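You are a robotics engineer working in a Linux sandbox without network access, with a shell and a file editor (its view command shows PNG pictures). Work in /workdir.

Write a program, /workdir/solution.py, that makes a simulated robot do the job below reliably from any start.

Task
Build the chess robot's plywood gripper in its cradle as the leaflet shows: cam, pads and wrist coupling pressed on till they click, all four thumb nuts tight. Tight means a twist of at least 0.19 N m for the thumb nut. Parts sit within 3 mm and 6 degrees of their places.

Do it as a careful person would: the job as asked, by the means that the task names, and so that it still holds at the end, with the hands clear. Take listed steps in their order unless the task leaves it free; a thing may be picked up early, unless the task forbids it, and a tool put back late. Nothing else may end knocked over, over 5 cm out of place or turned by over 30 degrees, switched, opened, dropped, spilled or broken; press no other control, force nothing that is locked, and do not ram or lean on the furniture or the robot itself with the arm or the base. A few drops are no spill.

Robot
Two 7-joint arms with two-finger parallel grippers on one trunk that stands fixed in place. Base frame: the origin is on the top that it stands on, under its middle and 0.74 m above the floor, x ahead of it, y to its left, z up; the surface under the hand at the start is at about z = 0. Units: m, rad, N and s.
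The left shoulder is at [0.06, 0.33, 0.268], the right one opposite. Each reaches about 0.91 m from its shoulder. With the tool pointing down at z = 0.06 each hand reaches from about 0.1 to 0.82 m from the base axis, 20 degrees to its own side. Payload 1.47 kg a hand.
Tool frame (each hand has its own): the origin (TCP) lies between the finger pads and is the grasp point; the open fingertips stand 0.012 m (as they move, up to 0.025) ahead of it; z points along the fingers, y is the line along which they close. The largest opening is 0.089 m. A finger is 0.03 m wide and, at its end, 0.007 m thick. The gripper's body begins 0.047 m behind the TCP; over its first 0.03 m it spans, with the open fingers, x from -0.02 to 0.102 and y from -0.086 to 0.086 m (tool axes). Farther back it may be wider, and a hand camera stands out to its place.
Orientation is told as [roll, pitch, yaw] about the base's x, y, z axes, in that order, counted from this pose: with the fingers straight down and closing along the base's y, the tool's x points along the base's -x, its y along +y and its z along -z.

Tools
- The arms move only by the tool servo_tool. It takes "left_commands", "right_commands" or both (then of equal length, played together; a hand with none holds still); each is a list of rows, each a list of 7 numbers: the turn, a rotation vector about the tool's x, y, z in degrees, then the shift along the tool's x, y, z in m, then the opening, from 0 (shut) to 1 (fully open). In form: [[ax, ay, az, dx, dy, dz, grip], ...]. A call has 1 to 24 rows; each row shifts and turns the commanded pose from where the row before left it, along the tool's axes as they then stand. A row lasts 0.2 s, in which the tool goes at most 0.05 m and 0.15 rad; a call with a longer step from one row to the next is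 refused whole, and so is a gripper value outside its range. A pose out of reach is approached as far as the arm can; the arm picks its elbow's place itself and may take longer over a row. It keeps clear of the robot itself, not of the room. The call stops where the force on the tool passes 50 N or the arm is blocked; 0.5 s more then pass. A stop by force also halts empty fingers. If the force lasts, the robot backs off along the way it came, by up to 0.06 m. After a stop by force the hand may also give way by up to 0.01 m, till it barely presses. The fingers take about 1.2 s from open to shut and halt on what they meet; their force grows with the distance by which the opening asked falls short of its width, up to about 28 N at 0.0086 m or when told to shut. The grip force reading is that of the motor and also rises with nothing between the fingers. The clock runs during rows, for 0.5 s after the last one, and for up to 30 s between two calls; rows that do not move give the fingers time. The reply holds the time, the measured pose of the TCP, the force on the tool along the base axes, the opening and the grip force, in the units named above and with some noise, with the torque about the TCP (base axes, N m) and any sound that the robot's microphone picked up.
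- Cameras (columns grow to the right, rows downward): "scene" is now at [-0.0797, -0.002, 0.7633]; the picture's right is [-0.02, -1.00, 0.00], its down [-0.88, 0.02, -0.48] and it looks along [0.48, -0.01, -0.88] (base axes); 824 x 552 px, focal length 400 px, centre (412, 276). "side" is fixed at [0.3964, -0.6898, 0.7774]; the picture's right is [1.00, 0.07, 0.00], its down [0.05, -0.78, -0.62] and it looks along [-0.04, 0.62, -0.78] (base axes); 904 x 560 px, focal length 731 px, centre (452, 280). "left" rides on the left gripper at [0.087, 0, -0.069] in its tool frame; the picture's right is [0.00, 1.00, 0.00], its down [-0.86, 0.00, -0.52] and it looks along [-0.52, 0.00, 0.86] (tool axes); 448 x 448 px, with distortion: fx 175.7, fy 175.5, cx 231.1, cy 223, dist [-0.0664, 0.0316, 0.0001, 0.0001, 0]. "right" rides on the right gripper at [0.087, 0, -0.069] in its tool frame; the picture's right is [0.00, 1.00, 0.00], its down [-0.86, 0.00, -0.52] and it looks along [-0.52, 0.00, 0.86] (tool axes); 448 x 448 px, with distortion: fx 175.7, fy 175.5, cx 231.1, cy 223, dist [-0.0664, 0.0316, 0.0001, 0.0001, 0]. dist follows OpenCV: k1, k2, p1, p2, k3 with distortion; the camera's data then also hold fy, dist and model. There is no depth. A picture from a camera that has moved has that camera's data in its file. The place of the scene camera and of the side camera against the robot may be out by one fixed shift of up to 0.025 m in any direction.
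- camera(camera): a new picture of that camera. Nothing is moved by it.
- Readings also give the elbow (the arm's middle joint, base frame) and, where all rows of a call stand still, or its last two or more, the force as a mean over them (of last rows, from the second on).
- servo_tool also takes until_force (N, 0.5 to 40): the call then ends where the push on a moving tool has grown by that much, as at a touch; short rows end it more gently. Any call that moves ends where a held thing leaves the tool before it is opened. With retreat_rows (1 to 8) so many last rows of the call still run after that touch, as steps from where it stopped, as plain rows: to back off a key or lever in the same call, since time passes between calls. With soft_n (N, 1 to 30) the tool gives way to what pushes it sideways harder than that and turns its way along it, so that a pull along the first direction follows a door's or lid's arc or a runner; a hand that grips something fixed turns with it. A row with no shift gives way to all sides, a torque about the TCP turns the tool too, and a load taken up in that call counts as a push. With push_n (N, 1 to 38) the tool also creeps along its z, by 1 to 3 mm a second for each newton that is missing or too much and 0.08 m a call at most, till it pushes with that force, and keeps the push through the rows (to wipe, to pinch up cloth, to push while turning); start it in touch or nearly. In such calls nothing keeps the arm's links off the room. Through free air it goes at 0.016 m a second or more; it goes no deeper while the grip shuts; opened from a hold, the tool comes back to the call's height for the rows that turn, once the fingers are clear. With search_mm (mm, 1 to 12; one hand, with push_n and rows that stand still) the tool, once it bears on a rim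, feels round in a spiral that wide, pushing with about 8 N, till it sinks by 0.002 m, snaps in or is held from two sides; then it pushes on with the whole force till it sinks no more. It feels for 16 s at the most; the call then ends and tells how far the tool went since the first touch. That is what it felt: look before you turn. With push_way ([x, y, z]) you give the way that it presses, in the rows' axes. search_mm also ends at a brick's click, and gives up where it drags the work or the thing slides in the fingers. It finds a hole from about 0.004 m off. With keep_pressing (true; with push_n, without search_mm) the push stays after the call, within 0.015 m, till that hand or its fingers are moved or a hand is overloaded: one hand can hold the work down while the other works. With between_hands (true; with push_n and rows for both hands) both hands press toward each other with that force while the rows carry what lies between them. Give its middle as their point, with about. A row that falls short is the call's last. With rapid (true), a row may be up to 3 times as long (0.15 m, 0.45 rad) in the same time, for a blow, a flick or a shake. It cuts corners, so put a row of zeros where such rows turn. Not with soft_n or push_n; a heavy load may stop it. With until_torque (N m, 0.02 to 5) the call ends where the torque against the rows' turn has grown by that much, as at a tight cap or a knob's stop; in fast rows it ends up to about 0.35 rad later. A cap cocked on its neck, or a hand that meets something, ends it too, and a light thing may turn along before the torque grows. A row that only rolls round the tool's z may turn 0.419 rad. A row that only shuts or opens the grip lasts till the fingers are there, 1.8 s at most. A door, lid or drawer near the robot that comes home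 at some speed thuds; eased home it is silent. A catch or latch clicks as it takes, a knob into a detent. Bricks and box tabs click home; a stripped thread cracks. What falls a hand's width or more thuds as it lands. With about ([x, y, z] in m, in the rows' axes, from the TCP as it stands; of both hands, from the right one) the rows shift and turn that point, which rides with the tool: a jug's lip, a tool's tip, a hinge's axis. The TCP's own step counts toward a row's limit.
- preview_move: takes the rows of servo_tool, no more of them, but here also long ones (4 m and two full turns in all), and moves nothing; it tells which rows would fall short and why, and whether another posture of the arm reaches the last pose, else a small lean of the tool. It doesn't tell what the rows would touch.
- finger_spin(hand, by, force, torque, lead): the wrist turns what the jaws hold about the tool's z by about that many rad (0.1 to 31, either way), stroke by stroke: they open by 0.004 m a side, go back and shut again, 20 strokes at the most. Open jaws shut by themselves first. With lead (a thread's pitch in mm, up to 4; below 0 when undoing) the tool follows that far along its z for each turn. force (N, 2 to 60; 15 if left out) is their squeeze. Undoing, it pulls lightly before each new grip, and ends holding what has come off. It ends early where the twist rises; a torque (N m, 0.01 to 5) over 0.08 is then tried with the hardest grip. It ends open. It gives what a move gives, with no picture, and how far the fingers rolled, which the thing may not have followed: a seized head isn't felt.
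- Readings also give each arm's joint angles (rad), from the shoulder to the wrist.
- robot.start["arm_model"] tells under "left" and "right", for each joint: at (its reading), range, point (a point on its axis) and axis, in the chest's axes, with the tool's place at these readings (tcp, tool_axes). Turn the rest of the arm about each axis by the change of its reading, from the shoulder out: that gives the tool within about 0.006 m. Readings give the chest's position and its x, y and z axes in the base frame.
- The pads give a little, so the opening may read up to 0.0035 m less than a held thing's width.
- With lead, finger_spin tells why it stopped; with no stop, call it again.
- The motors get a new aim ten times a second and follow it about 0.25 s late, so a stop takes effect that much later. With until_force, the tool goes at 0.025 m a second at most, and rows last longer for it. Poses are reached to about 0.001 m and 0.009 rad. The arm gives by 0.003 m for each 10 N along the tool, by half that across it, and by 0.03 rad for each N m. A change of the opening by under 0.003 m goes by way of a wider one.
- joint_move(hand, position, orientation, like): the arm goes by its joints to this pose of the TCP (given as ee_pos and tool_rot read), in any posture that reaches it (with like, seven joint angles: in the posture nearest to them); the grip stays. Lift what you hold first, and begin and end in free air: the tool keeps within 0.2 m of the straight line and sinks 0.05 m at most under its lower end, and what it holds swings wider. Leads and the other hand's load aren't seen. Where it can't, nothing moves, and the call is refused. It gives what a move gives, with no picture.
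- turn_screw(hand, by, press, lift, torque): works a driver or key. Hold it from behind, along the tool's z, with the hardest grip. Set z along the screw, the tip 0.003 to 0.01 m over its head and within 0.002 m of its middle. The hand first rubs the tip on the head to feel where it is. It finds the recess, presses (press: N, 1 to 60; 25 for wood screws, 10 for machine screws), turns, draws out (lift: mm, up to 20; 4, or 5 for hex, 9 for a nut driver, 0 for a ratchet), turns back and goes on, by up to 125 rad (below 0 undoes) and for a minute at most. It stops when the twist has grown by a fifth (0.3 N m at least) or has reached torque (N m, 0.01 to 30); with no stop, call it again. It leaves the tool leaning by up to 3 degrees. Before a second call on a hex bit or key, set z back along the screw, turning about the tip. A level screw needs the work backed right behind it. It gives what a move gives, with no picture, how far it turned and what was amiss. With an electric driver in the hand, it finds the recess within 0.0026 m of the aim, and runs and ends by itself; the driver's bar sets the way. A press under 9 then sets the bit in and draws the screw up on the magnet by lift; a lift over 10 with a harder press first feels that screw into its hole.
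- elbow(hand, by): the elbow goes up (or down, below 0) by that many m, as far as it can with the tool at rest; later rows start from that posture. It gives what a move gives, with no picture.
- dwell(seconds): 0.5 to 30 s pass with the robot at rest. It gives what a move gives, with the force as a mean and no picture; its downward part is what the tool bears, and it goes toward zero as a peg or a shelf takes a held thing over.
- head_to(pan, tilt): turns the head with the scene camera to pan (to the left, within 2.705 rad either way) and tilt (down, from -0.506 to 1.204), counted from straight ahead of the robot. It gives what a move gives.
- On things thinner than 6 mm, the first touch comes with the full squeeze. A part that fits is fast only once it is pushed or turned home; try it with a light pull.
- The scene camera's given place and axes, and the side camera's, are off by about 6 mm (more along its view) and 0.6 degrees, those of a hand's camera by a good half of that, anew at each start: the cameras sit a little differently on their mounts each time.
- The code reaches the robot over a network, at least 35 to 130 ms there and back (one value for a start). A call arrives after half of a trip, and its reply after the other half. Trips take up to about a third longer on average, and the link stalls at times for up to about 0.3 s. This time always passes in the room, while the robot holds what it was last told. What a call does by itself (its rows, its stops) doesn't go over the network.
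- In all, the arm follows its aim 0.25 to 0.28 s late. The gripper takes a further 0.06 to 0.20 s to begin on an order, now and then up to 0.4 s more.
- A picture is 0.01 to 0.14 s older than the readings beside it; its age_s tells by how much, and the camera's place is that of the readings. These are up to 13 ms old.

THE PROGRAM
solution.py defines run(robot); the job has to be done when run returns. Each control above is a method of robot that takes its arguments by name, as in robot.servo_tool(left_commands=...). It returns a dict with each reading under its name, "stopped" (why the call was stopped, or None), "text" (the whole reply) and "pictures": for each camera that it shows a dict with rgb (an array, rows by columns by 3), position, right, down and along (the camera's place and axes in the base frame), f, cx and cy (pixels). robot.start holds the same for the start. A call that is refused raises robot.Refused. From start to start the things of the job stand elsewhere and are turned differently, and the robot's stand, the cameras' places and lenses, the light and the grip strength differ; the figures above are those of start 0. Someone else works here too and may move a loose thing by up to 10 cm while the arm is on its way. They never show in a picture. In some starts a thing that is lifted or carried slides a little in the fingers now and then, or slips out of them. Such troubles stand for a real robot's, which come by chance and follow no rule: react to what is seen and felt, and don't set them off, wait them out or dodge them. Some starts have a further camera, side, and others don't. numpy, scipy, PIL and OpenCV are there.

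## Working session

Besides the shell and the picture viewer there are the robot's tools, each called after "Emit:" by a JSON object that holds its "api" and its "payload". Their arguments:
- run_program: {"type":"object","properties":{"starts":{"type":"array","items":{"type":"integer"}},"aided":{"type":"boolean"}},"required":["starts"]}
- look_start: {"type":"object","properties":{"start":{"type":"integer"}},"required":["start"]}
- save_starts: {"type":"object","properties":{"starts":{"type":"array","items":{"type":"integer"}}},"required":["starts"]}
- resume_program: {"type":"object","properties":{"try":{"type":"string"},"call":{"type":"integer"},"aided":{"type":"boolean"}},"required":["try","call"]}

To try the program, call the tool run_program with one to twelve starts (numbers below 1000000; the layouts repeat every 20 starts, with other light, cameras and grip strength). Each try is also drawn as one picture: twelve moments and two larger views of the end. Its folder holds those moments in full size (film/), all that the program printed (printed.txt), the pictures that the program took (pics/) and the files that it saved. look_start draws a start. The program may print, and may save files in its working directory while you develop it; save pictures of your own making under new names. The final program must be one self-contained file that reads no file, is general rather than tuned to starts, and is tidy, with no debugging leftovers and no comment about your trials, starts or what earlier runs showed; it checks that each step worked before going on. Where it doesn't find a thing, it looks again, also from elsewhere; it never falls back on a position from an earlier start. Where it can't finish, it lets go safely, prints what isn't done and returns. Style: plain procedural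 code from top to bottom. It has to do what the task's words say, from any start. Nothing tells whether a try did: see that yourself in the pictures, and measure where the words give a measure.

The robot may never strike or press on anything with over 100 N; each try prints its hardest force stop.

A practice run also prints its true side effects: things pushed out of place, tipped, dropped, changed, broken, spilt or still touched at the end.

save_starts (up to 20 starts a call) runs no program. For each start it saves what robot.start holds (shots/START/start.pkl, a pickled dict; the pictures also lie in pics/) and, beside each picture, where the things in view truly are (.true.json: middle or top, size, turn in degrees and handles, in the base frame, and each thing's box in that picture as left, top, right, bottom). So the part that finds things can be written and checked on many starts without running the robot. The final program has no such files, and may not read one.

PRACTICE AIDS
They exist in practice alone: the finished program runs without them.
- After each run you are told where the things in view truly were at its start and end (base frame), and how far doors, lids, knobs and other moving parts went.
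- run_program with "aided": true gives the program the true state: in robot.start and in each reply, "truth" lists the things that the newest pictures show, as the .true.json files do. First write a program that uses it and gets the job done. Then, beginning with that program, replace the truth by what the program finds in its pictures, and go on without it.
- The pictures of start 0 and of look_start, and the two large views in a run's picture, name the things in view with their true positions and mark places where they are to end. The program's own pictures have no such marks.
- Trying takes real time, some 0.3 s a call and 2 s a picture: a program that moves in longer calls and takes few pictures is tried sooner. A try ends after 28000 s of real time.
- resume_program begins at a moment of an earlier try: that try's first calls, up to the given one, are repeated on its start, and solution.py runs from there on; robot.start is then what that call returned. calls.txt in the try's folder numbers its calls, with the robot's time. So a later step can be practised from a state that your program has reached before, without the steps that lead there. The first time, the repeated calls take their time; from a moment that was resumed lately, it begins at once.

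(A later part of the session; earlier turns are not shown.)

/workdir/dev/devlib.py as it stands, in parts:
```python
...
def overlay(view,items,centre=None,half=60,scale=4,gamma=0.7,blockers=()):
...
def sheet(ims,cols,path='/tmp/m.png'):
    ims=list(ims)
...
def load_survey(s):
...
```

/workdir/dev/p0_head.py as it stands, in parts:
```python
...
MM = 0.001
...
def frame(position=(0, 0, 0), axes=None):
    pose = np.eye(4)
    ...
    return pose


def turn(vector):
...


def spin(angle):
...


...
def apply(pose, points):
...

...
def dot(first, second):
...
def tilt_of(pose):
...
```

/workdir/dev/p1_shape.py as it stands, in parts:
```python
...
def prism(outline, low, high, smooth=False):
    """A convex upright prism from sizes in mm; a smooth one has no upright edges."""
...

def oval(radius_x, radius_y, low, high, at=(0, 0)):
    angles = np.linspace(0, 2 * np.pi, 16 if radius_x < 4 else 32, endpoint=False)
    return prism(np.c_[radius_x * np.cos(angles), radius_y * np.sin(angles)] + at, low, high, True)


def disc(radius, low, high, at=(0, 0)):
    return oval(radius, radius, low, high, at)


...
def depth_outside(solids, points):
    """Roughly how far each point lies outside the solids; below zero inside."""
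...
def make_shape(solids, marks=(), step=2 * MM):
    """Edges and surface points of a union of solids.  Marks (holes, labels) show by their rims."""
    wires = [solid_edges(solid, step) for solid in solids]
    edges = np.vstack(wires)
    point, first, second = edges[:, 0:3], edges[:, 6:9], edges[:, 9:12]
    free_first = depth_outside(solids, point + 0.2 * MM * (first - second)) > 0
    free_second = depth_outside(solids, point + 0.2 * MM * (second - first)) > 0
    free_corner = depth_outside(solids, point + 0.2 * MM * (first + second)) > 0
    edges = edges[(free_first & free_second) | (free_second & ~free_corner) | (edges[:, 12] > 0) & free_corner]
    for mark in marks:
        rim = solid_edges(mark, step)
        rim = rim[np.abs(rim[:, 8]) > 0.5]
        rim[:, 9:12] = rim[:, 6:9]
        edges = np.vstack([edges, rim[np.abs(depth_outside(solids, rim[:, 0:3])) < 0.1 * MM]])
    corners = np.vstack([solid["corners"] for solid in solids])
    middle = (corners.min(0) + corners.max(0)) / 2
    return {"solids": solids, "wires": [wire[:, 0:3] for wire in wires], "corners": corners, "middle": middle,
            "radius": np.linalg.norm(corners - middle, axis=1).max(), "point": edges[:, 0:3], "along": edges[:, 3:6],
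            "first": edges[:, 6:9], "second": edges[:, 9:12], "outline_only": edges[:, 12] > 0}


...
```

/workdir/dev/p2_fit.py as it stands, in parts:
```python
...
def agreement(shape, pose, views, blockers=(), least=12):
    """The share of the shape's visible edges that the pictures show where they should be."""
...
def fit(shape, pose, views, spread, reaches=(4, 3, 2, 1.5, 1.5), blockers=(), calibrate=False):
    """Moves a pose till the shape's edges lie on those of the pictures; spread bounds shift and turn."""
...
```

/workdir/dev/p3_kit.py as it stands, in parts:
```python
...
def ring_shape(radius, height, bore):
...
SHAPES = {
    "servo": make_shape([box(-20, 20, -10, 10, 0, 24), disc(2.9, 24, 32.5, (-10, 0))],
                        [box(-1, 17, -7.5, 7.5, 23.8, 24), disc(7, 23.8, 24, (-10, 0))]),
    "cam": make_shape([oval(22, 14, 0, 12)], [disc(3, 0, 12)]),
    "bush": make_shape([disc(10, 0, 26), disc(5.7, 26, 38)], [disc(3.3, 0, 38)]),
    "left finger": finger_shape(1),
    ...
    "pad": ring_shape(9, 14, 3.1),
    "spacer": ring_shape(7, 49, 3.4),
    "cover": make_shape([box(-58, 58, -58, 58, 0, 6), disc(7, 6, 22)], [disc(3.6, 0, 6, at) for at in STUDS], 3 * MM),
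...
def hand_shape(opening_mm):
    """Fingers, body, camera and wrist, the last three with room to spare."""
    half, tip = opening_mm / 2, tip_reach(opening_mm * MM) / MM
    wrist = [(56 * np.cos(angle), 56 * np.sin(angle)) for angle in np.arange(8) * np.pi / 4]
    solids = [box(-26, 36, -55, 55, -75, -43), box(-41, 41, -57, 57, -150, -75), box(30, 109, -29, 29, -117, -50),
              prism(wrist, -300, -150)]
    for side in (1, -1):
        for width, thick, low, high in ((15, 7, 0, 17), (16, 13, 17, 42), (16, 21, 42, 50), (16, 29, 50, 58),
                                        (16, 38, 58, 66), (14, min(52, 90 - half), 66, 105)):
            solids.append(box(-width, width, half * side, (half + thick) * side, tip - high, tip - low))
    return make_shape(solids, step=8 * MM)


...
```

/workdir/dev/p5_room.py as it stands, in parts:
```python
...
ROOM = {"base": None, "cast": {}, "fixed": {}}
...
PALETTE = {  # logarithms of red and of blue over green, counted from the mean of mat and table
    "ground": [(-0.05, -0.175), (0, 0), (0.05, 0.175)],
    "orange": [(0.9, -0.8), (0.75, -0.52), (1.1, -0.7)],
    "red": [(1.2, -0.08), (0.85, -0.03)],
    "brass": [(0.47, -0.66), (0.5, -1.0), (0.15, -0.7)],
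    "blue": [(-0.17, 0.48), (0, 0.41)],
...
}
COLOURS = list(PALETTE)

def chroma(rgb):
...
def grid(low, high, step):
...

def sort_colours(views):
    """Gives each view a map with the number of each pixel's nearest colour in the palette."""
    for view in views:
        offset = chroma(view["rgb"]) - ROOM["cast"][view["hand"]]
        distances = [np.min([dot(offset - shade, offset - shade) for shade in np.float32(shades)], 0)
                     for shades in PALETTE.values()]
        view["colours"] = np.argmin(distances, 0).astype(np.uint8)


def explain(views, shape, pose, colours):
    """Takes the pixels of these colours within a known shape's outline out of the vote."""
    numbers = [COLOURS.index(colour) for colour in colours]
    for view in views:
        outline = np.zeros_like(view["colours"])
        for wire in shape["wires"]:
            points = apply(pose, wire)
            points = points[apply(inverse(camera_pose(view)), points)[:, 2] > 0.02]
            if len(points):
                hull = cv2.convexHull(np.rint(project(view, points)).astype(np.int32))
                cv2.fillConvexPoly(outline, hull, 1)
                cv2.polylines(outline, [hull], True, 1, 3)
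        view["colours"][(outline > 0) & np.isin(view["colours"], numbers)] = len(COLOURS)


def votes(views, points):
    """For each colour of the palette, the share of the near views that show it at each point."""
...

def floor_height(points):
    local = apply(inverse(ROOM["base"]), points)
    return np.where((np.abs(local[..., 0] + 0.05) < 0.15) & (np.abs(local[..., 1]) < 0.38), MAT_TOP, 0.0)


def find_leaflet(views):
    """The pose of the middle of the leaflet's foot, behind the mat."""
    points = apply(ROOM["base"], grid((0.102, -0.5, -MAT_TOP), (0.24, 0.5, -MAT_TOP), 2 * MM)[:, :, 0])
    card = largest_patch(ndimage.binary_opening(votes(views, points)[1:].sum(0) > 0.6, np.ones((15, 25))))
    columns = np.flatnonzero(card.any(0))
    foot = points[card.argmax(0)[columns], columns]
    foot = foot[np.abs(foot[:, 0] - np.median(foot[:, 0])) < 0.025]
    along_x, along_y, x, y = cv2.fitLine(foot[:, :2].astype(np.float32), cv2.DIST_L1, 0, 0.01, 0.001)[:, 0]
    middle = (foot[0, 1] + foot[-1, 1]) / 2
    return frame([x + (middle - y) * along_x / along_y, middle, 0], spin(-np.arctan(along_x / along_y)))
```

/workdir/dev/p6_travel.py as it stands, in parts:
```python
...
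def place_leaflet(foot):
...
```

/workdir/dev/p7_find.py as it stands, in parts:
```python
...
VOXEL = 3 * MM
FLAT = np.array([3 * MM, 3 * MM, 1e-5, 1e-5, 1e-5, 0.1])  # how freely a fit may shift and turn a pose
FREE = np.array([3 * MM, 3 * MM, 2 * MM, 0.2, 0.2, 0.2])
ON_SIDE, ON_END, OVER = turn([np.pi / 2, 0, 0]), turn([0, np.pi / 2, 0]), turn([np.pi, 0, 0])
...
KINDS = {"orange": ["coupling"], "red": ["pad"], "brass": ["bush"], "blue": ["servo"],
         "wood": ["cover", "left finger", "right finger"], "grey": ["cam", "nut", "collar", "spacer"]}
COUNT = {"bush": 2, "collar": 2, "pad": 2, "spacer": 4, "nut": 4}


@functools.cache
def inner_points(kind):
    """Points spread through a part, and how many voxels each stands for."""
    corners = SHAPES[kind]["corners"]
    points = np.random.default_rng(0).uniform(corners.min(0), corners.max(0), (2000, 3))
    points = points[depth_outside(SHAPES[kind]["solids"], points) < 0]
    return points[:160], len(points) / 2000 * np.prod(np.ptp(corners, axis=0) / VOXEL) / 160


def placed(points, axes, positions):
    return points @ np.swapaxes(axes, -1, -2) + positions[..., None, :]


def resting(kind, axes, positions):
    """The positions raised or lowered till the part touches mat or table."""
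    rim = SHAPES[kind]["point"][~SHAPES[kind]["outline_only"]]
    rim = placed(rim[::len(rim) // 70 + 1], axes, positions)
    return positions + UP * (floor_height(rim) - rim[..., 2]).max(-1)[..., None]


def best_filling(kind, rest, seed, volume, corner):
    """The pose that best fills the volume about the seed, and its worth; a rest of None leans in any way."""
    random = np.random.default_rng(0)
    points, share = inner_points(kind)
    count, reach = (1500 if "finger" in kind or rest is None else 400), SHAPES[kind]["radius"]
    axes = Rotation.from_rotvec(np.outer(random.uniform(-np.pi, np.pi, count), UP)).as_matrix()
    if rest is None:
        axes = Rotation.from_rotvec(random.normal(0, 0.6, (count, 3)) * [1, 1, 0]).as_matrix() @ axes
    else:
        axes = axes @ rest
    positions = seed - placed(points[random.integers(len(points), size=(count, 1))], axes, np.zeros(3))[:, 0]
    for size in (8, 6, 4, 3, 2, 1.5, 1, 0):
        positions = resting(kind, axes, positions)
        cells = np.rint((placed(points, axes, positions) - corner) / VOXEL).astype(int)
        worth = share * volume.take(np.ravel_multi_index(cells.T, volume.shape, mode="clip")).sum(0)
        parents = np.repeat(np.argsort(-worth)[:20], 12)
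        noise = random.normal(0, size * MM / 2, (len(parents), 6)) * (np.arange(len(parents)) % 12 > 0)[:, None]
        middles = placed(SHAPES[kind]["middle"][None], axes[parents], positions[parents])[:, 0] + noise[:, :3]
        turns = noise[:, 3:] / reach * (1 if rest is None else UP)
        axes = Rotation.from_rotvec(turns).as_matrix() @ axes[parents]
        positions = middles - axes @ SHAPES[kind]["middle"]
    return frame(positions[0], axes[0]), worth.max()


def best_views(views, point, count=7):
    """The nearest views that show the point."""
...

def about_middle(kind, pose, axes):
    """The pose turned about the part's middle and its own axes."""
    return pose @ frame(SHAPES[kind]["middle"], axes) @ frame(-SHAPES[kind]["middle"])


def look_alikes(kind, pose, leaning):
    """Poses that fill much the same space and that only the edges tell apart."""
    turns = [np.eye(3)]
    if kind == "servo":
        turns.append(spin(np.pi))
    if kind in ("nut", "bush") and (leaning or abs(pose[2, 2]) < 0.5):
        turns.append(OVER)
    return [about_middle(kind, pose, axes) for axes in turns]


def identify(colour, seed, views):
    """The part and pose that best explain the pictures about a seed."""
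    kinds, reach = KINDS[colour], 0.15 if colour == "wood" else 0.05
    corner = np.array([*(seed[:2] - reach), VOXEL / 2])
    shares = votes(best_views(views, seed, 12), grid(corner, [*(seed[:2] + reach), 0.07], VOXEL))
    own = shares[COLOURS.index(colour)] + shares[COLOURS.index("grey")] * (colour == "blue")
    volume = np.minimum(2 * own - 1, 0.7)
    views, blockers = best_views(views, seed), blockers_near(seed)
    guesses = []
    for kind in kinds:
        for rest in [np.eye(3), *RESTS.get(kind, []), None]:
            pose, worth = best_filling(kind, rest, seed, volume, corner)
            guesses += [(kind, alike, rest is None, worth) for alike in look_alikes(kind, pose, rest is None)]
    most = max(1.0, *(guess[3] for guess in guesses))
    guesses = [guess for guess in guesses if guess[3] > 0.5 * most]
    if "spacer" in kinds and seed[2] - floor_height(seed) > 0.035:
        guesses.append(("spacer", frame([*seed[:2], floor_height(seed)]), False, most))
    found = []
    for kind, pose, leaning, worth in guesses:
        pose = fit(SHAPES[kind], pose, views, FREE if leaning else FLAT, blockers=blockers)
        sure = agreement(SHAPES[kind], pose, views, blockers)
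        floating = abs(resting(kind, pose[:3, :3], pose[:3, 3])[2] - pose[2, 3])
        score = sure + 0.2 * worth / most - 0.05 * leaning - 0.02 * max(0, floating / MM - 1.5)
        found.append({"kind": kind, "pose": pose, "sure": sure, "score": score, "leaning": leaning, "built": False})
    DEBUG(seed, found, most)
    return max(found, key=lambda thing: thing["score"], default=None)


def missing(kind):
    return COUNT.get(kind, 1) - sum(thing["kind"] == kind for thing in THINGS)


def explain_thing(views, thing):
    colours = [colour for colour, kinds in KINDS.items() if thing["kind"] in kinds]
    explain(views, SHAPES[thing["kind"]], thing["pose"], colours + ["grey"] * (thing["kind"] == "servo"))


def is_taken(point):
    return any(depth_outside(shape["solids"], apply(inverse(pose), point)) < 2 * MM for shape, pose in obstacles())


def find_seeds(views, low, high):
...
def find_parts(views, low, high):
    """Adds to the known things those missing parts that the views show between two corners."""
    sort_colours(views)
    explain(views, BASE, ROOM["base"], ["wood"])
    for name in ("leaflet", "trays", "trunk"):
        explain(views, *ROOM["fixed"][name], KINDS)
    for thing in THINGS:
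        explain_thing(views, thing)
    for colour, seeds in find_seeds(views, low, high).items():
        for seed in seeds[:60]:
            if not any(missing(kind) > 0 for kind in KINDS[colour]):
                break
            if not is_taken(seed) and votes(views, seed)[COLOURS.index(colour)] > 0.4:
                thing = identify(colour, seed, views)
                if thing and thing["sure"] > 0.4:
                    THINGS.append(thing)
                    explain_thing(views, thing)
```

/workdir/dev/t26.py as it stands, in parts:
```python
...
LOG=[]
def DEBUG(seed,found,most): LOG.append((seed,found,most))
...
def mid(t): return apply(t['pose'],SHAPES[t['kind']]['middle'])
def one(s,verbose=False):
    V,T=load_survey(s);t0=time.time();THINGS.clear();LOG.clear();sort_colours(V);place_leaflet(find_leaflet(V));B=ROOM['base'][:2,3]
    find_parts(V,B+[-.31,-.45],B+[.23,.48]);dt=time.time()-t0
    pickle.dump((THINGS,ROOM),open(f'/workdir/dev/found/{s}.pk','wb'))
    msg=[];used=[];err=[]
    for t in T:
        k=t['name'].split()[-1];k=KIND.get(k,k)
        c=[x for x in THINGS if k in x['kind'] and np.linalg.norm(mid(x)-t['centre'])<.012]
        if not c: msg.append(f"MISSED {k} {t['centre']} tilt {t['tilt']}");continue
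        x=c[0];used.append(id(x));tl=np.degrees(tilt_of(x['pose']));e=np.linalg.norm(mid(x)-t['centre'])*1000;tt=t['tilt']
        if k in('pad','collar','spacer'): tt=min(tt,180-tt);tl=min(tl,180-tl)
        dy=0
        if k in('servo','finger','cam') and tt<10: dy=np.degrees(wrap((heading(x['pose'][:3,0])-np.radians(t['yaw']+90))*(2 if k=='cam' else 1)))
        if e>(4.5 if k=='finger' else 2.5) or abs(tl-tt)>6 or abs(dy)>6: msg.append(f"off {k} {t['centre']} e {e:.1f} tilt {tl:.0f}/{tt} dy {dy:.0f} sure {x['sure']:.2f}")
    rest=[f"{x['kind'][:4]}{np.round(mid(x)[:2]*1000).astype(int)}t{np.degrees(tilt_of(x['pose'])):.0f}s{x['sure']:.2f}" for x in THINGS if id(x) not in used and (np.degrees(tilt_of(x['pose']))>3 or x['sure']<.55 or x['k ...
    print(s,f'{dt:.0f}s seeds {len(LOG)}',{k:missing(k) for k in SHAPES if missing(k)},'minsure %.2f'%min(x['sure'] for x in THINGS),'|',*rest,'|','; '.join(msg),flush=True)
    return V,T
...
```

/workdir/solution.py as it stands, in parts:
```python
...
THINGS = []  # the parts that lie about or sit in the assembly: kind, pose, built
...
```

```bash
cd /workdir/dev; export OMP_NUM_THREADS=1 OPENBLAS_NUM_THREADS=1; cat > t28.py <<'EOF'
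from t26 import *
def show(V,things,half=26,scale=4.5,n=6):
    ims=[]
    for t in things:
        W=best_views(V,mid(t),n);r=[overlay(v,[(SHAPES[t['kind']],t['pose'])],mid(t),half=half,scale=scale) for v in W]
        ims+=r+[r[0]*0]*(n-len(r))
    sheet(ims,n)
if __name__=='__main__':
    V,T=load_survey(25);L=[]
    for t in T:
        if t['tilt']>5: print(t)
    sort_colours(V);place_leaflet(find_leaflet(V))
    for c,seed in (('grey',[.195,-.305,.006]),('blue',[.215,.126,.022]),('grey',[.207,-.001,.01]),('grey',[.243,.294,.022])):
        L.append(identify(c,np.array(seed),V));print([(x['kind'],x['leaning'],round(x['sure'],2),round(x['score'],2)) for x in LOG[-1][1]])
    show(V,L)
EOF
python t28.py | sed 's/np.float64//g'
```

```text
{'name': 'servo motor', 'centre': [0.202, 0.13, 0.024], 'size': [0.02, 0.04, 0.034], 'yaw': 71.0, 'tilt': 25, 'foot_top_z': [-0.001, 0.049]}
{'name': 'collar', 'centre': [0.209, 0.0, 0.009], 'size': [0.02, 0.02, 0.009], 'yaw': -74.0, 'tilt': 90, 'foot_top_z': [-0.004, 0.022]}
{'name': 'spacer', 'centre': [0.196, -0.305, 0.006], 'size': [0.014, 0.014, 0.049], 'yaw': 88.0, 'tilt': 90, 'foot_top_z': [-0.003, 0.016]}
[('cam', True, (0.35), (0.45)), ('nut', False, (0.37), (0.48)), ('nut', False, (0.41), (0.52)), ('nut', True, (0.4), (0.47)), ('nut', True, (0.36), (0.43)), ('spacer', False, (0.31), (0.47)), ('spacer', True, (0.38), (0.5))]
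[('servo', False, (0.29), (0.25)), ('servo', False, (0.25), (0.44)), ('servo', False, (0.3), (0.46)), ('servo', False, (0.31), (0.47)), ('servo', False, (0.29), (0.45)), ('servo', False, (0.3), (0.46)), ('servo', False, (0.3), (0.49)), ('servo', False, (0.31), (0.5)), ('servo', False, (0.25), (0.44)), ('servo', False, (0.26), (0.44)), ('servo', True, (0.37), (0.51)), ('servo', True, (0.47), (0.59))]
[('collar', False, (0.49), (0.6)), ('collar', True, (0.57), (0.71))]
[('spacer', False, (0.41), (0.56)), ('spacer', True, (0.42), (0.57))]
```

View /tmp/m.png

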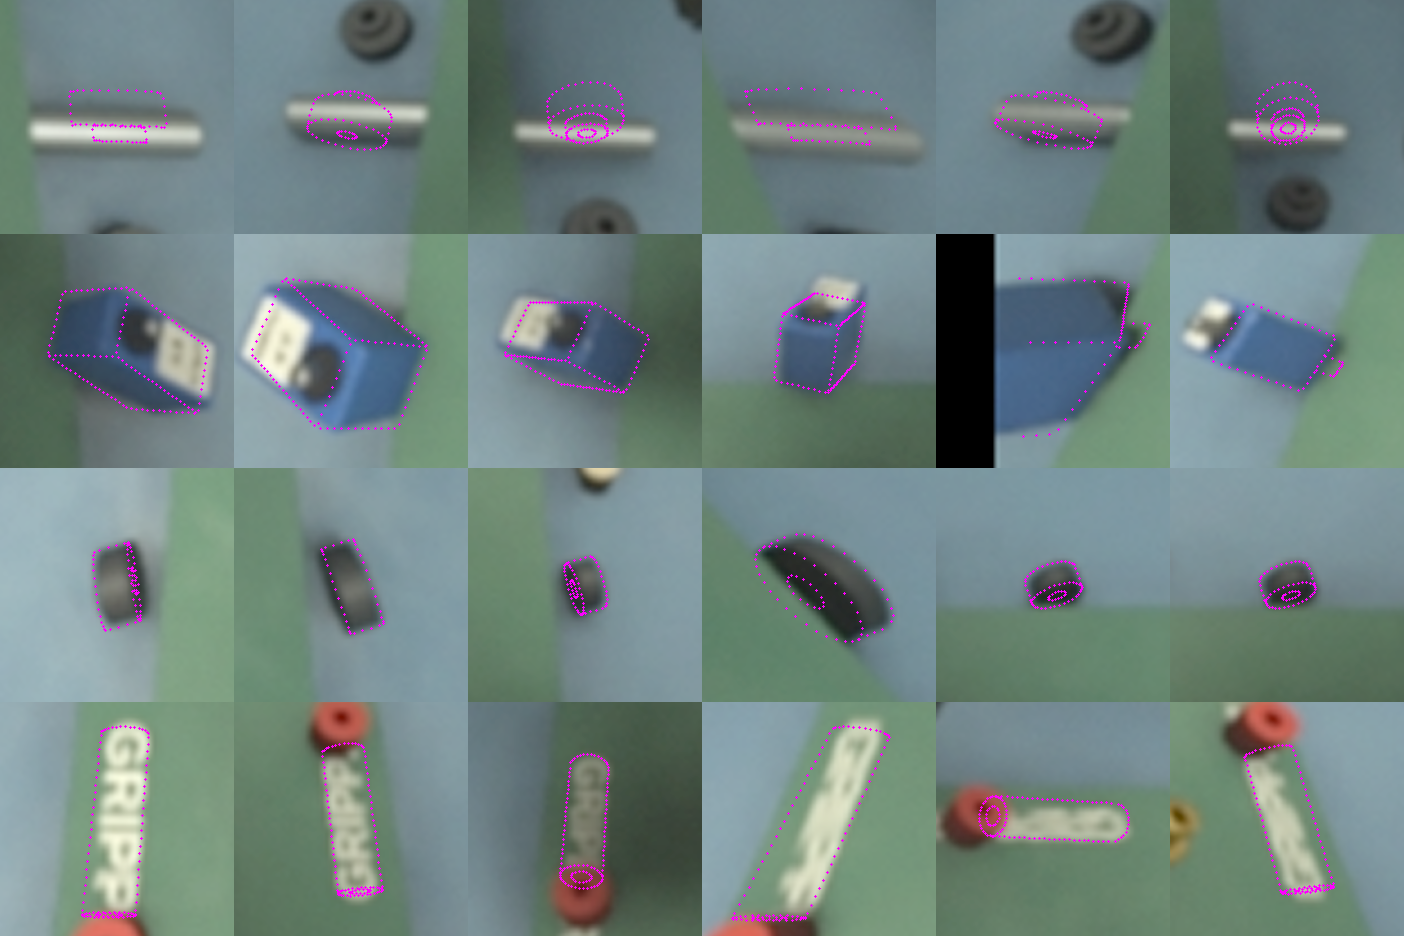

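```bash
cd /workdir/dev; export OMP_NUM_THREADS=1 OPENBLAS_NUM_THREADS=1
python - <<'EOF'
s=open('p3_kit.py').read()
s=s.replace('"spacer": ring_shape(7, 49, 3.4),','"spacer": make_shape([prism(polygon(7, 6), 0, 49)], [disc(3.4, 0, 49)]),')
s=s.replace('''    wrist = [(56 * np.cos(angle), 56 * np.sin(angle)) for angle in np.arange(8) * np.pi / 4]
''','').replace('prism(wrist, -300','prism(polygon(56, 8), -300')
open('p3_kit.py','w').write(s)
s=open('p1_shape.py').read()
a=s.index('def oval');b=s.index('def disc')
s=s[:a]+'''def polygon(radius, count):
    angles = np.arange(count) * 2 * np.pi / count
    return radius * np.c_[np.cos(angles), np.sin(angles)]


def oval(radius_x, radius_y, low, high, at=(0, 0)):
    return prism(polygon(1, 16 if radius_x < 4 else 32) * [radius_x, radius_y] + at, low, high, True)


'''+s[b:]
open('p1_shape.py','w').write(s)
s=open('p7_find.py').read()
s=s.replace('FLAT = np.array([3 * MM, 3 * MM, 1e-5,','FLAT = np.array([3 * MM, 3 * MM, 0.1 * MM,')
a=s.index('def look_alikes');b=s.index('def identify')
s=s[:a]+'''def look_alikes(kind, pose, leaning, views):
    """Poses that fill much the same space and that only edges and label tell apart."""
    if kind == "servo":
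        rolls = [turn([quarter * np.pi / 2, 0, 0]) for quarter in range(4 if leaning else 1)]
        body = [pose @ frame([0, 0, 12 * MM], roll) @ frame([0, 0, -12 * MM]) for roll in rolls]
        pose = max(body, key=lambda pose: votes(views, apply(pose, SERVO_TOP))[COLOURS.index("grey")].mean())
        return [pose, pose @ frame(axes=spin(np.pi))]
    if kind in ("nut", "bush") and (leaning or abs(pose[2, 2]) < 0.5):
        return [pose, turned_over(kind, pose)]
    return [turned_over(kind, pose) if kind in REVERSIBLE and pose[2, 2] < 0 else pose]


'''+s[b:]
a=s.index('def about_middle');b=s.index('def look_alikes')
s=s[:a]+'''def turned_over(kind, pose):
    return pose @ frame(SHAPES[kind]["middle"], OVER) @ frame(-SHAPES[kind]["middle"])


'''+s[b:]
s=s.replace('look_alikes(kind, pose, rest is None)]','look_alikes(kind, pose, rest is None, views)]')
s=s.replace('''COUNT = {''','''REVERSIBLE = ("cam", "collar", "pad", "spacer", "coupling")
SERVO_TOP = grid((-0.012, -0.004, 0.025), (0.012, 0.004, 0.025), 0.004)
COUNT = {''')
s=s.replace('''        guesses.append(("spacer", frame([*seed[:2], floor_height(seed)]), False, most))
''','''        guesses += [("spacer", frame([*seed[:2], floor_height(seed)], spin(yaw)), False, most) for yaw in (0, 0.5)]
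''')
s=s.replace('''            if not any(missing(kind) > 0 for kind in KINDS[colour]):
                break
''','''            if all(missing(kind, 0.6) <= 0 for kind in KINDS[colour]):
                break
''').replace('''def missing(kind):
    return COUNT.get(kind, 1) - sum(thing["kind"] == kind for thing in THINGS)
''','''def missing(kind, sure=0.0):
    return COUNT.get(kind, 1) - sum(thing["kind"] == kind and thing["sure"] >= sure for thing in THINGS)
''').replace('''                    explain_thing(views, thing)


''','''                    explain_thing(views, thing)
    THINGS.sort(key=lambda thing: -thing["sure"])
    for number in reversed(range(len(THINGS))):
        if missing(THINGS[number]["kind"]) < 0:
            DEBUG(None, [THINGS[number]], 0)
            del THINGS[number]


''')
open('p7_find.py','w').write(s)
s=open('t26.py').read()
s=s.replace("""*rest,'|',""","""*rest,'| dropped',*[f"{f[0]['kind'][:4]}{f[0]['sure']:.2f}" for sd,f,m in LOG if sd is None],'|',""").replace("'minsure %.2f'%min(x['sure'] for x in THINGS)","[f\"{x['kind'][:4]}t{np.degrees(tilt_of(x['pose'])):.0f}:{x['sure']:.2f}\" for x in THINGS if x['sure']<.55]")
open('t26.py','w').write(s)
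EOF
cat > all26.sh <<'EOF'
export OMP_NUM_THREADS=1 OPENBLAS_NUM_THREADS=1
python t26.py 20 21 22 23 24 25 6 27 28 29 > /tmp/a.txt 2>&1 &  python t26.py 30 31 32 33 34 35 37 18 39 > /tmp/b.txt 2>&1; wait; cat /tmp/a.txt /tmp/b.txt
EOF
bash all26.sh
```

```text
20 50s seeds 36 {} ['spact0:0.49', 'spact0:0.46', 'spact90:0.46', 'spact0:0.44'] | spac[240 240]t90s0.46 | dropped | MISSED spacer [0.196, -0.26, 0.006] tilt 90
21 48s seeds 40 {} ['spact0:0.54', 'spact0:0.54', 'spact0:0.54'] | | dropped spac0.44 coll0.45 coll0.48 spac0.50 spac0.51 | 
22 48s seeds 35 {} ['spact0:0.55', 'spact0:0.53', 'spact90:0.45'] | nut[ 560 -365]t180s0.71 nut[ 416 -415]t36s0.65 spac[240 278]t90s0.45 | dropped nut0.42 nut0.43 coll0.47 | MISSED spacer [0.343, -0.427, 0.024] tilt 56
23 54s seeds 39 {'spacer': np.int64(1)} [] | | dropped nut0.42 coll0.46 | MISSED spacer [0.197, -0.406, 0.006] tilt 90
24 56s seeds 46 {} ['spact0:0.52', 'spact90:0.50', 'spact0:0.49', 'leftt0:0.42'] | coup[ 533 -312]t34s0.78 spac[240 292]t90s0.50 | dropped coll0.42 coll0.45 nut0.46 spac0.47 cam0.48 | off finger [0.21, 0.263, 0.019] e 7.8 tilt 0/43 dy 0 sure 0.42; MISSED spacer [0.257, -0.076, 0.039] tilt 0
25 69s seeds 42 {'servo': 1} ['spact0:0.49', 'spact93:0.49', 'spact0:0.48', 'spact0:0.42'] | nut[ 195 -268]t180s0.64 spac[239 294]t93s0.49 | dropped nut0.40 coll0.43 | MISSED servo [0.202, 0.13, 0.024] tilt 25; off collar [0.209, 0.0, 0.009] e 1.5 tilt 80/90 dy 0 sure 0.57; MISSED spacer [0.196, -0.305, 0.006] tilt 90
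6 59s seeds 38 {} ['spact0:0.54', 'spact0:0.52', 'spact0:0.49'] | | dropped coll0.42 coll0.46 coll0.47 nut0.47 | 
27 58s seeds 36 {} ['spact0:0.54', 'spact91:0.53'] | spac[237 247]t91s0.53 | dropped nut0.42 spac0.52 | MISSED spacer [0.171, -0.233, 0.025] tilt 0
28 64s seeds 39 {} ['spact0:0.50', 'spact91:0.46', 'collt60:0.40'] | spac[239 309]t91s0.46 coll[ 165 -145]t60s0.40 | dropped spac0.43 nut0.43 spac0.45 | MISSED collar [0.235, 0.327, 0.019] tilt 0; MISSED spacer [0.312, -0.106, 0.039] tilt 0
29 53s seeds 32 {} ['spact0:0.53', 'spact90:0.47', 'spact0:0.45'] | coup[ 211 -181]t36s0.72 | dropped | 
30 56s seeds 38 {} ['spact0:0.55', 'spact0:0.54', 'spact0:0.53', 'spact90:0.43'] | nut[ 211 -123]t37s0.71 spac[240 244]t90s0.43 | dropped | off bush [0.191, 0.145, 0.009] e 2.7 tilt 90/90 dy 0 sure 0.64; MISSED spacer [0.196, -0.208, 0.006] tilt 90
31 48s seeds 37 {} ['spact0:0.53', 'servt0:0.53', 'spact0:0.51', 'spact0:0.50', 'spact0:0.49'] | | dropped spac0.41 coll0.42 nut0.44 | 
32 57s seeds 41 {'collar': np.int64(1)} ['spact0:0.55', 'spact90:0.51'] | spac[241 289]t90s0.51 | dropped nut0.41 spac0.43 spac0.43 spac0.50 | MISSED collar [0.329, -0.025, 0.019] tilt 0; MISSED spacer [0.292, -0.119, 0.039] tilt 0
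33 49s seeds 36 {} ['spact0:0.54', 'spact0:0.52'] | coll[203 -55]t73s0.85 | dropped nut0.46 spac0.50 coll0.83 | MISSED collar [0.272, 0.393, 0.005] tilt 0
34 52s seeds 44 {} ['spact0:0.54', 'spact0:0.51', 'spact0:0.51', 'leftt0:0.45', 'servt6:0.44'] | | dropped coll0.41 spac0.45 spac0.49 spac0.50 coll0.57 | off servo [0.463, 0.1, 0.031] e 1.5 tilt 6/0 dy -179 sure 0.44; off finger [0.343, 0.413, 0.025] e 1.3 tilt 0/10 dy 0 sure 0.45
35 56s seeds 34 {} ['spact0:0.51', 'spact0:0.50', 'spact0:0.49', 'spact0:0.47'] | | dropped spac0.43 | 
37 60s seeds 42 {} ['spact0:0.54', 'nutt180:0.42'] | coup[ 208 -128]t30s0.74 coll[273 372]t90s0.67 nut[365 390]t180s0.42 | dropped nut0.42 spac0.49 spac0.50 | MISSED collar [0.273, 0.009, 0.019] tilt 0
18 59s seeds 36 {'collar': np.int64(1)} ['spact0:0.51', 'spact93:0.49', 'spact0:0.48', 'spact0:0.48'] | coup[ 532 -249]t35s0.76 nut[ 185 -162]t180s0.63 spac[238 379]t93s0.49 | dropped spac0.41 nut0.42 spac0.45 | MISSED collar [0.245, 0.307, 0.019] tilt 0; MISSED spacer [0.518, -0.012, 0.039] tilt 0
39 65s seeds 41 {} ['spact0:0.53', 'spact93:0.51'] | coup[ 542 -320]t89s0.73 spac[238 284]t93s0.51 | dropped nut0.42 spac0.47 spac0.51 coll0.63 | MISSED spacer [0.251, -0.367, 0.039] tilt 0
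```

```bash
cd /workdir/dev; export OMP_NUM_THREADS=1 OPENBLAS_NUM_THREADS=1; python - <<'EOF'
s=open('p5_room.py').read()
a=s.index('def sort_colours');b=s.index('def explain')
s=s[:a]+'''@functools.cache
def palette_table():
    """The number of the nearest colour for chromas from -2 to 2 in steps of 0.02."""
    chromas = grid((-2, -2), (2, 2), 0.02)[:, :, None]
    return np.argmin([dot(chromas - shades, chromas - shades).min(2) for shades in PALETTE.values()], 0)


def sort_colours(views):
    """Gives each view a map with the number of each pixel's colour; grey far brighter than the ground is white."""
    for view in views:
        cells = np.clip((chroma(view["rgb"]) - ROOM["cast"][view["hand"]] + 2.01) / 0.02, 0, 200).astype(int)
        colours = palette_table()[cells[..., 0], cells[..., 1]].astype(np.uint8)
        ground, light = (colours == 0) + np.float32(0.01), view["rgb"][..., 1]
        usual = cv2.blur(light * ground, (41, 41)) / cv2.blur(ground, (41, 41))
        colours[(colours == COLOURS.index("grey")) & (light > 1.2 * usual)] = COLOURS.index("white")
        view["colours"] = colours


'''+s[b:]
s=s.replace('COLOURS = list(PALETTE)','COLOURS = [*PALETTE, "white"]')
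s=s.replace('''def floor_height''','''def share_of(colours, views, points):
    return votes(views, points)[[COLOURS.index(colour) for colour in colours]].sum(0)


def floor_height''')
s=s.replace('votes(views, points)[1:].sum(0) > 0.6','share_of(COLOURS[1:], views, points) > 0.6')
open('p5_room.py','w').write(s)
s=open('p1_shape.py').read()
s=s.replace('''return {"solids": solids, "wires": [wire[:, 0:3] for wire in wires], "corners": corners, "middle": middle,
            "radius"''','''return {"solids": solids, "marks": marks, "wires": [wire[:, 0:3] for wire in wires],
            "corners": corners, "middle": middle, "radius"''')
open('p1_shape.py','w').write(s)
s=open('p7_find.py').read()
s=s.replace('''"grey": ["cam", "nut", "collar", "spacer"]}''','''"white": ["cam", "spacer"], "grey": ["nut", "collar"]}
SHADES = {"blue": ["white", "grey"], "white": ["grey"]}  # other colours that parts of a colour also show''')
a=s.index('@functools.cache\ndef inner_points');b=s.index('def placed')
s=s[:a]+'''@functools.cache
def inner_points(kind):
    """Points spread through a part, and the number of voxels that it fills."""
    corners = SHAPES[kind]["corners"]
    points = np.random.default_rng(0).uniform(corners.min(0), corners.max(0), (4000, 3))
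    points = points[depth_outside(SHAPES[kind]["solids"], points) < 0]
    return points, len(points) / 4000 * np.prod(np.ptp(corners, axis=0) / VOXEL)


def top_points(kind, pose):
    """Points of a part's upper surface, away from its rims and holes."""
    shape, points = SHAPES[kind], inner_points(kind)[0]
    points = points[(depth_outside(shape["solids"], points) < -1.2 * MM) & (depth_outside(shape["marks"], points) > MM)]
    points = points + 1.5 * MM * pose[2, :3]
    return apply(pose, points[depth_outside(shape["solids"], points + MM * pose[2, :3]) > 0][:100])


'''+s[b:]
s=s.replace('''    points, share = inner_points(kind)
''','''    points, size_in_voxels = inner_points(kind)[0][:130], inner_points(kind)[1]
''').replace('''worth = share * volume.take(np.ravel_multi_index(cells.T, volume.shape, mode="clip")).sum(0)''','''worth = size_in_voxels * volume.take(np.ravel_multi_index(cells.T, volume.shape, mode="clip")).mean(0)''')
s=s.replace('''votes(views, apply(pose, SERVO_TOP))[COLOURS.index("grey")].mean()''','''share_of(SHADES["blue"], views, apply(pose, SERVO_TOP)).mean()''')
s=s.replace('''    shares = votes(best_views(views, seed, 12), grid(corner, [*(seed[:2] + reach), 0.07], VOXEL))
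    own = shares[COLOURS.index(colour)] + shares[COLOURS.index("grey")] * (colour == "blue")
    volume = np.minimum(2 * own - 1, 0.7)
''','''    colours = [colour, *SHADES.get(colour, [])]
    shares = share_of(colours, best_views(views, seed, 10), grid(corner, [*(seed[:2] + reach), 0.07], VOXEL))
    volume = np.minimum(2 * shares - 1, 0.7)
''')
s=s.replace('''        score = sure + 0.2 * worth / most - 0.05 * leaning - 0.02 * max(0, floating / MM - 1.5)
        found.append({"kind": kind, "pose": pose, "sure": sure, "score": score, "leaning": leaning, "built": False})
''','''        tint = share_of(colours, views, top_points(kind, pose)).mean()
        edges = sure
        sure = sure * min(1, tint / 0.8) - 0.02 * max(0, floating / MM - 1.5)
        score = sure + 0.2 * worth / most - 0.05 * leaning
        found.append({"kind": kind, "pose": pose, "sure": sure, "score": score, "leaning": leaning, "built": False, "tint": tint, "edges": edges, "worth": worth})
''')
s=s.replace('''    colours = [colour for colour, kinds in KINDS.items() if thing["kind"] in kinds]
    explain(views, SHAPES[thing["kind"]], thing["pose"], colours + ["grey"] * (thing["kind"] == "servo"))
''','''    colour = next(colour for colour, kinds in KINDS.items() if thing["kind"] in kinds)
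    explain(views, SHAPES[thing["kind"]], thing["pose"], [colour, *SHADES.get(colour, [])])
''').replace('votes(views, seed)[COLOURS.index(colour)] > 0.4','share_of([colour], views, seed) > 0.4')
open('p7_find.py','w').write(s)
EOF
cat > t29.py <<'EOF'
from t28 import *
HEX=SHAPES['spacer'];RND=ring_shape(6.6,49,3.4);ims=[];L=[]
for s in (20,22,23,25,30,28):
    V,T=load_survey(s);sort_colours(V)
    for t in T:
        if 'spacer' not in t['name']: continue
        c=np.array(t['centre']);W=best_views(V,c);o=[]
        for sh in (HEX,RND):
            best=None
            for yaw in ((0,.35,.7) if t['tilt']<5 else np.arange(0,6.28,.15)):
                R=spin(yaw)@turn([np.radians(t['tilt']),0,0]);P=frame(c,R)@frame(-sh['middle'])
                a=agreement(sh,P,W)
                if best is None or a>best[0]: best=(a,P)
            P=fit(sh,best[1],W,FLAT if t['tilt'] in(0,90) else FREE,(2,2,1.5,1.5));o+=[agreement(sh,P,W)]
            if sh is HEX: tp=top_points('spacer',P);o+=[share_of(['white'],W,tp).mean(),share_of(['white','grey'],W,tp).mean()];Ph=P
        print(s,t['tilt'],len(W),np.round(o,2),end=' | ')
        if t['tilt']>5:
            for v in W[:3]:
                ims.append(overlay(v,[(HEX,Ph)],c,half=26,scale=4.5))
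            for v in W[:3]:
                pal=np.array([[60,120,60],[255,140,0],[255,0,0],[200,200,0],[0,0,255],[200,150,100],[90,90,90],[255,255,255],[0,0,0]],np.uint8)
                ims.append(overlay({**v,'raw':pal[v['colours']]},[],c,half=26,scale=4.5))
    print()
sheet(ims,6)
EOF
python t29.py
```

```text
20 0 7 [0.4  0.87 1.   0.56] | 20 90 7 [0.31 0.51 0.86 0.28] | 20 0 7 [0.41 0.68 1.   0.52] | 20 0 7 [0.46 0.54 0.89 0.6 ] | 
22 0 7 [0.51 0.87 1.   0.64] | 22 0 7 [0.51 0.86 1.   0.66] | 22 56 7 [0.58 0.9  0.98 0.64] | 22 0 7 [0.5  0.91 1.   0.64] | 
23 0 7 [0.53 1.   1.   0.65] | 23 0 7 [0.53 0.99 1.   0.67] | 23 90 7 [0.34 0.62 0.97 0.39] | 23 0 7 [0.55 0.74 1.   0.68] | 
25 0 7 [0.4  0.86 1.   0.47] | 25 0 7 [0.47 0.63 0.99 0.58] | 25 0 7 [0.46 0.81 1.   0.58] | 25 90 7 [0.33 0.64 0.99 0.32] | 
30 0 7 [0.46 0.81 0.99 0.61] | 30 0 7 [0.51 0.77 1.   0.62] | 30 0 7 [0.54 1.   1.   0.64] | 30 90 7 [0.41 0.59 0.99 0.42] | 
28 0 7 [0.54 0.61 1.   0.66] | 28 0 7 [0.55 0.94 1.   0.7 ] | 28 0 7 [0.5  0.49 0.96 0.65] | 28 0 7 [0.46 0.94 1.   0.59] | 
```

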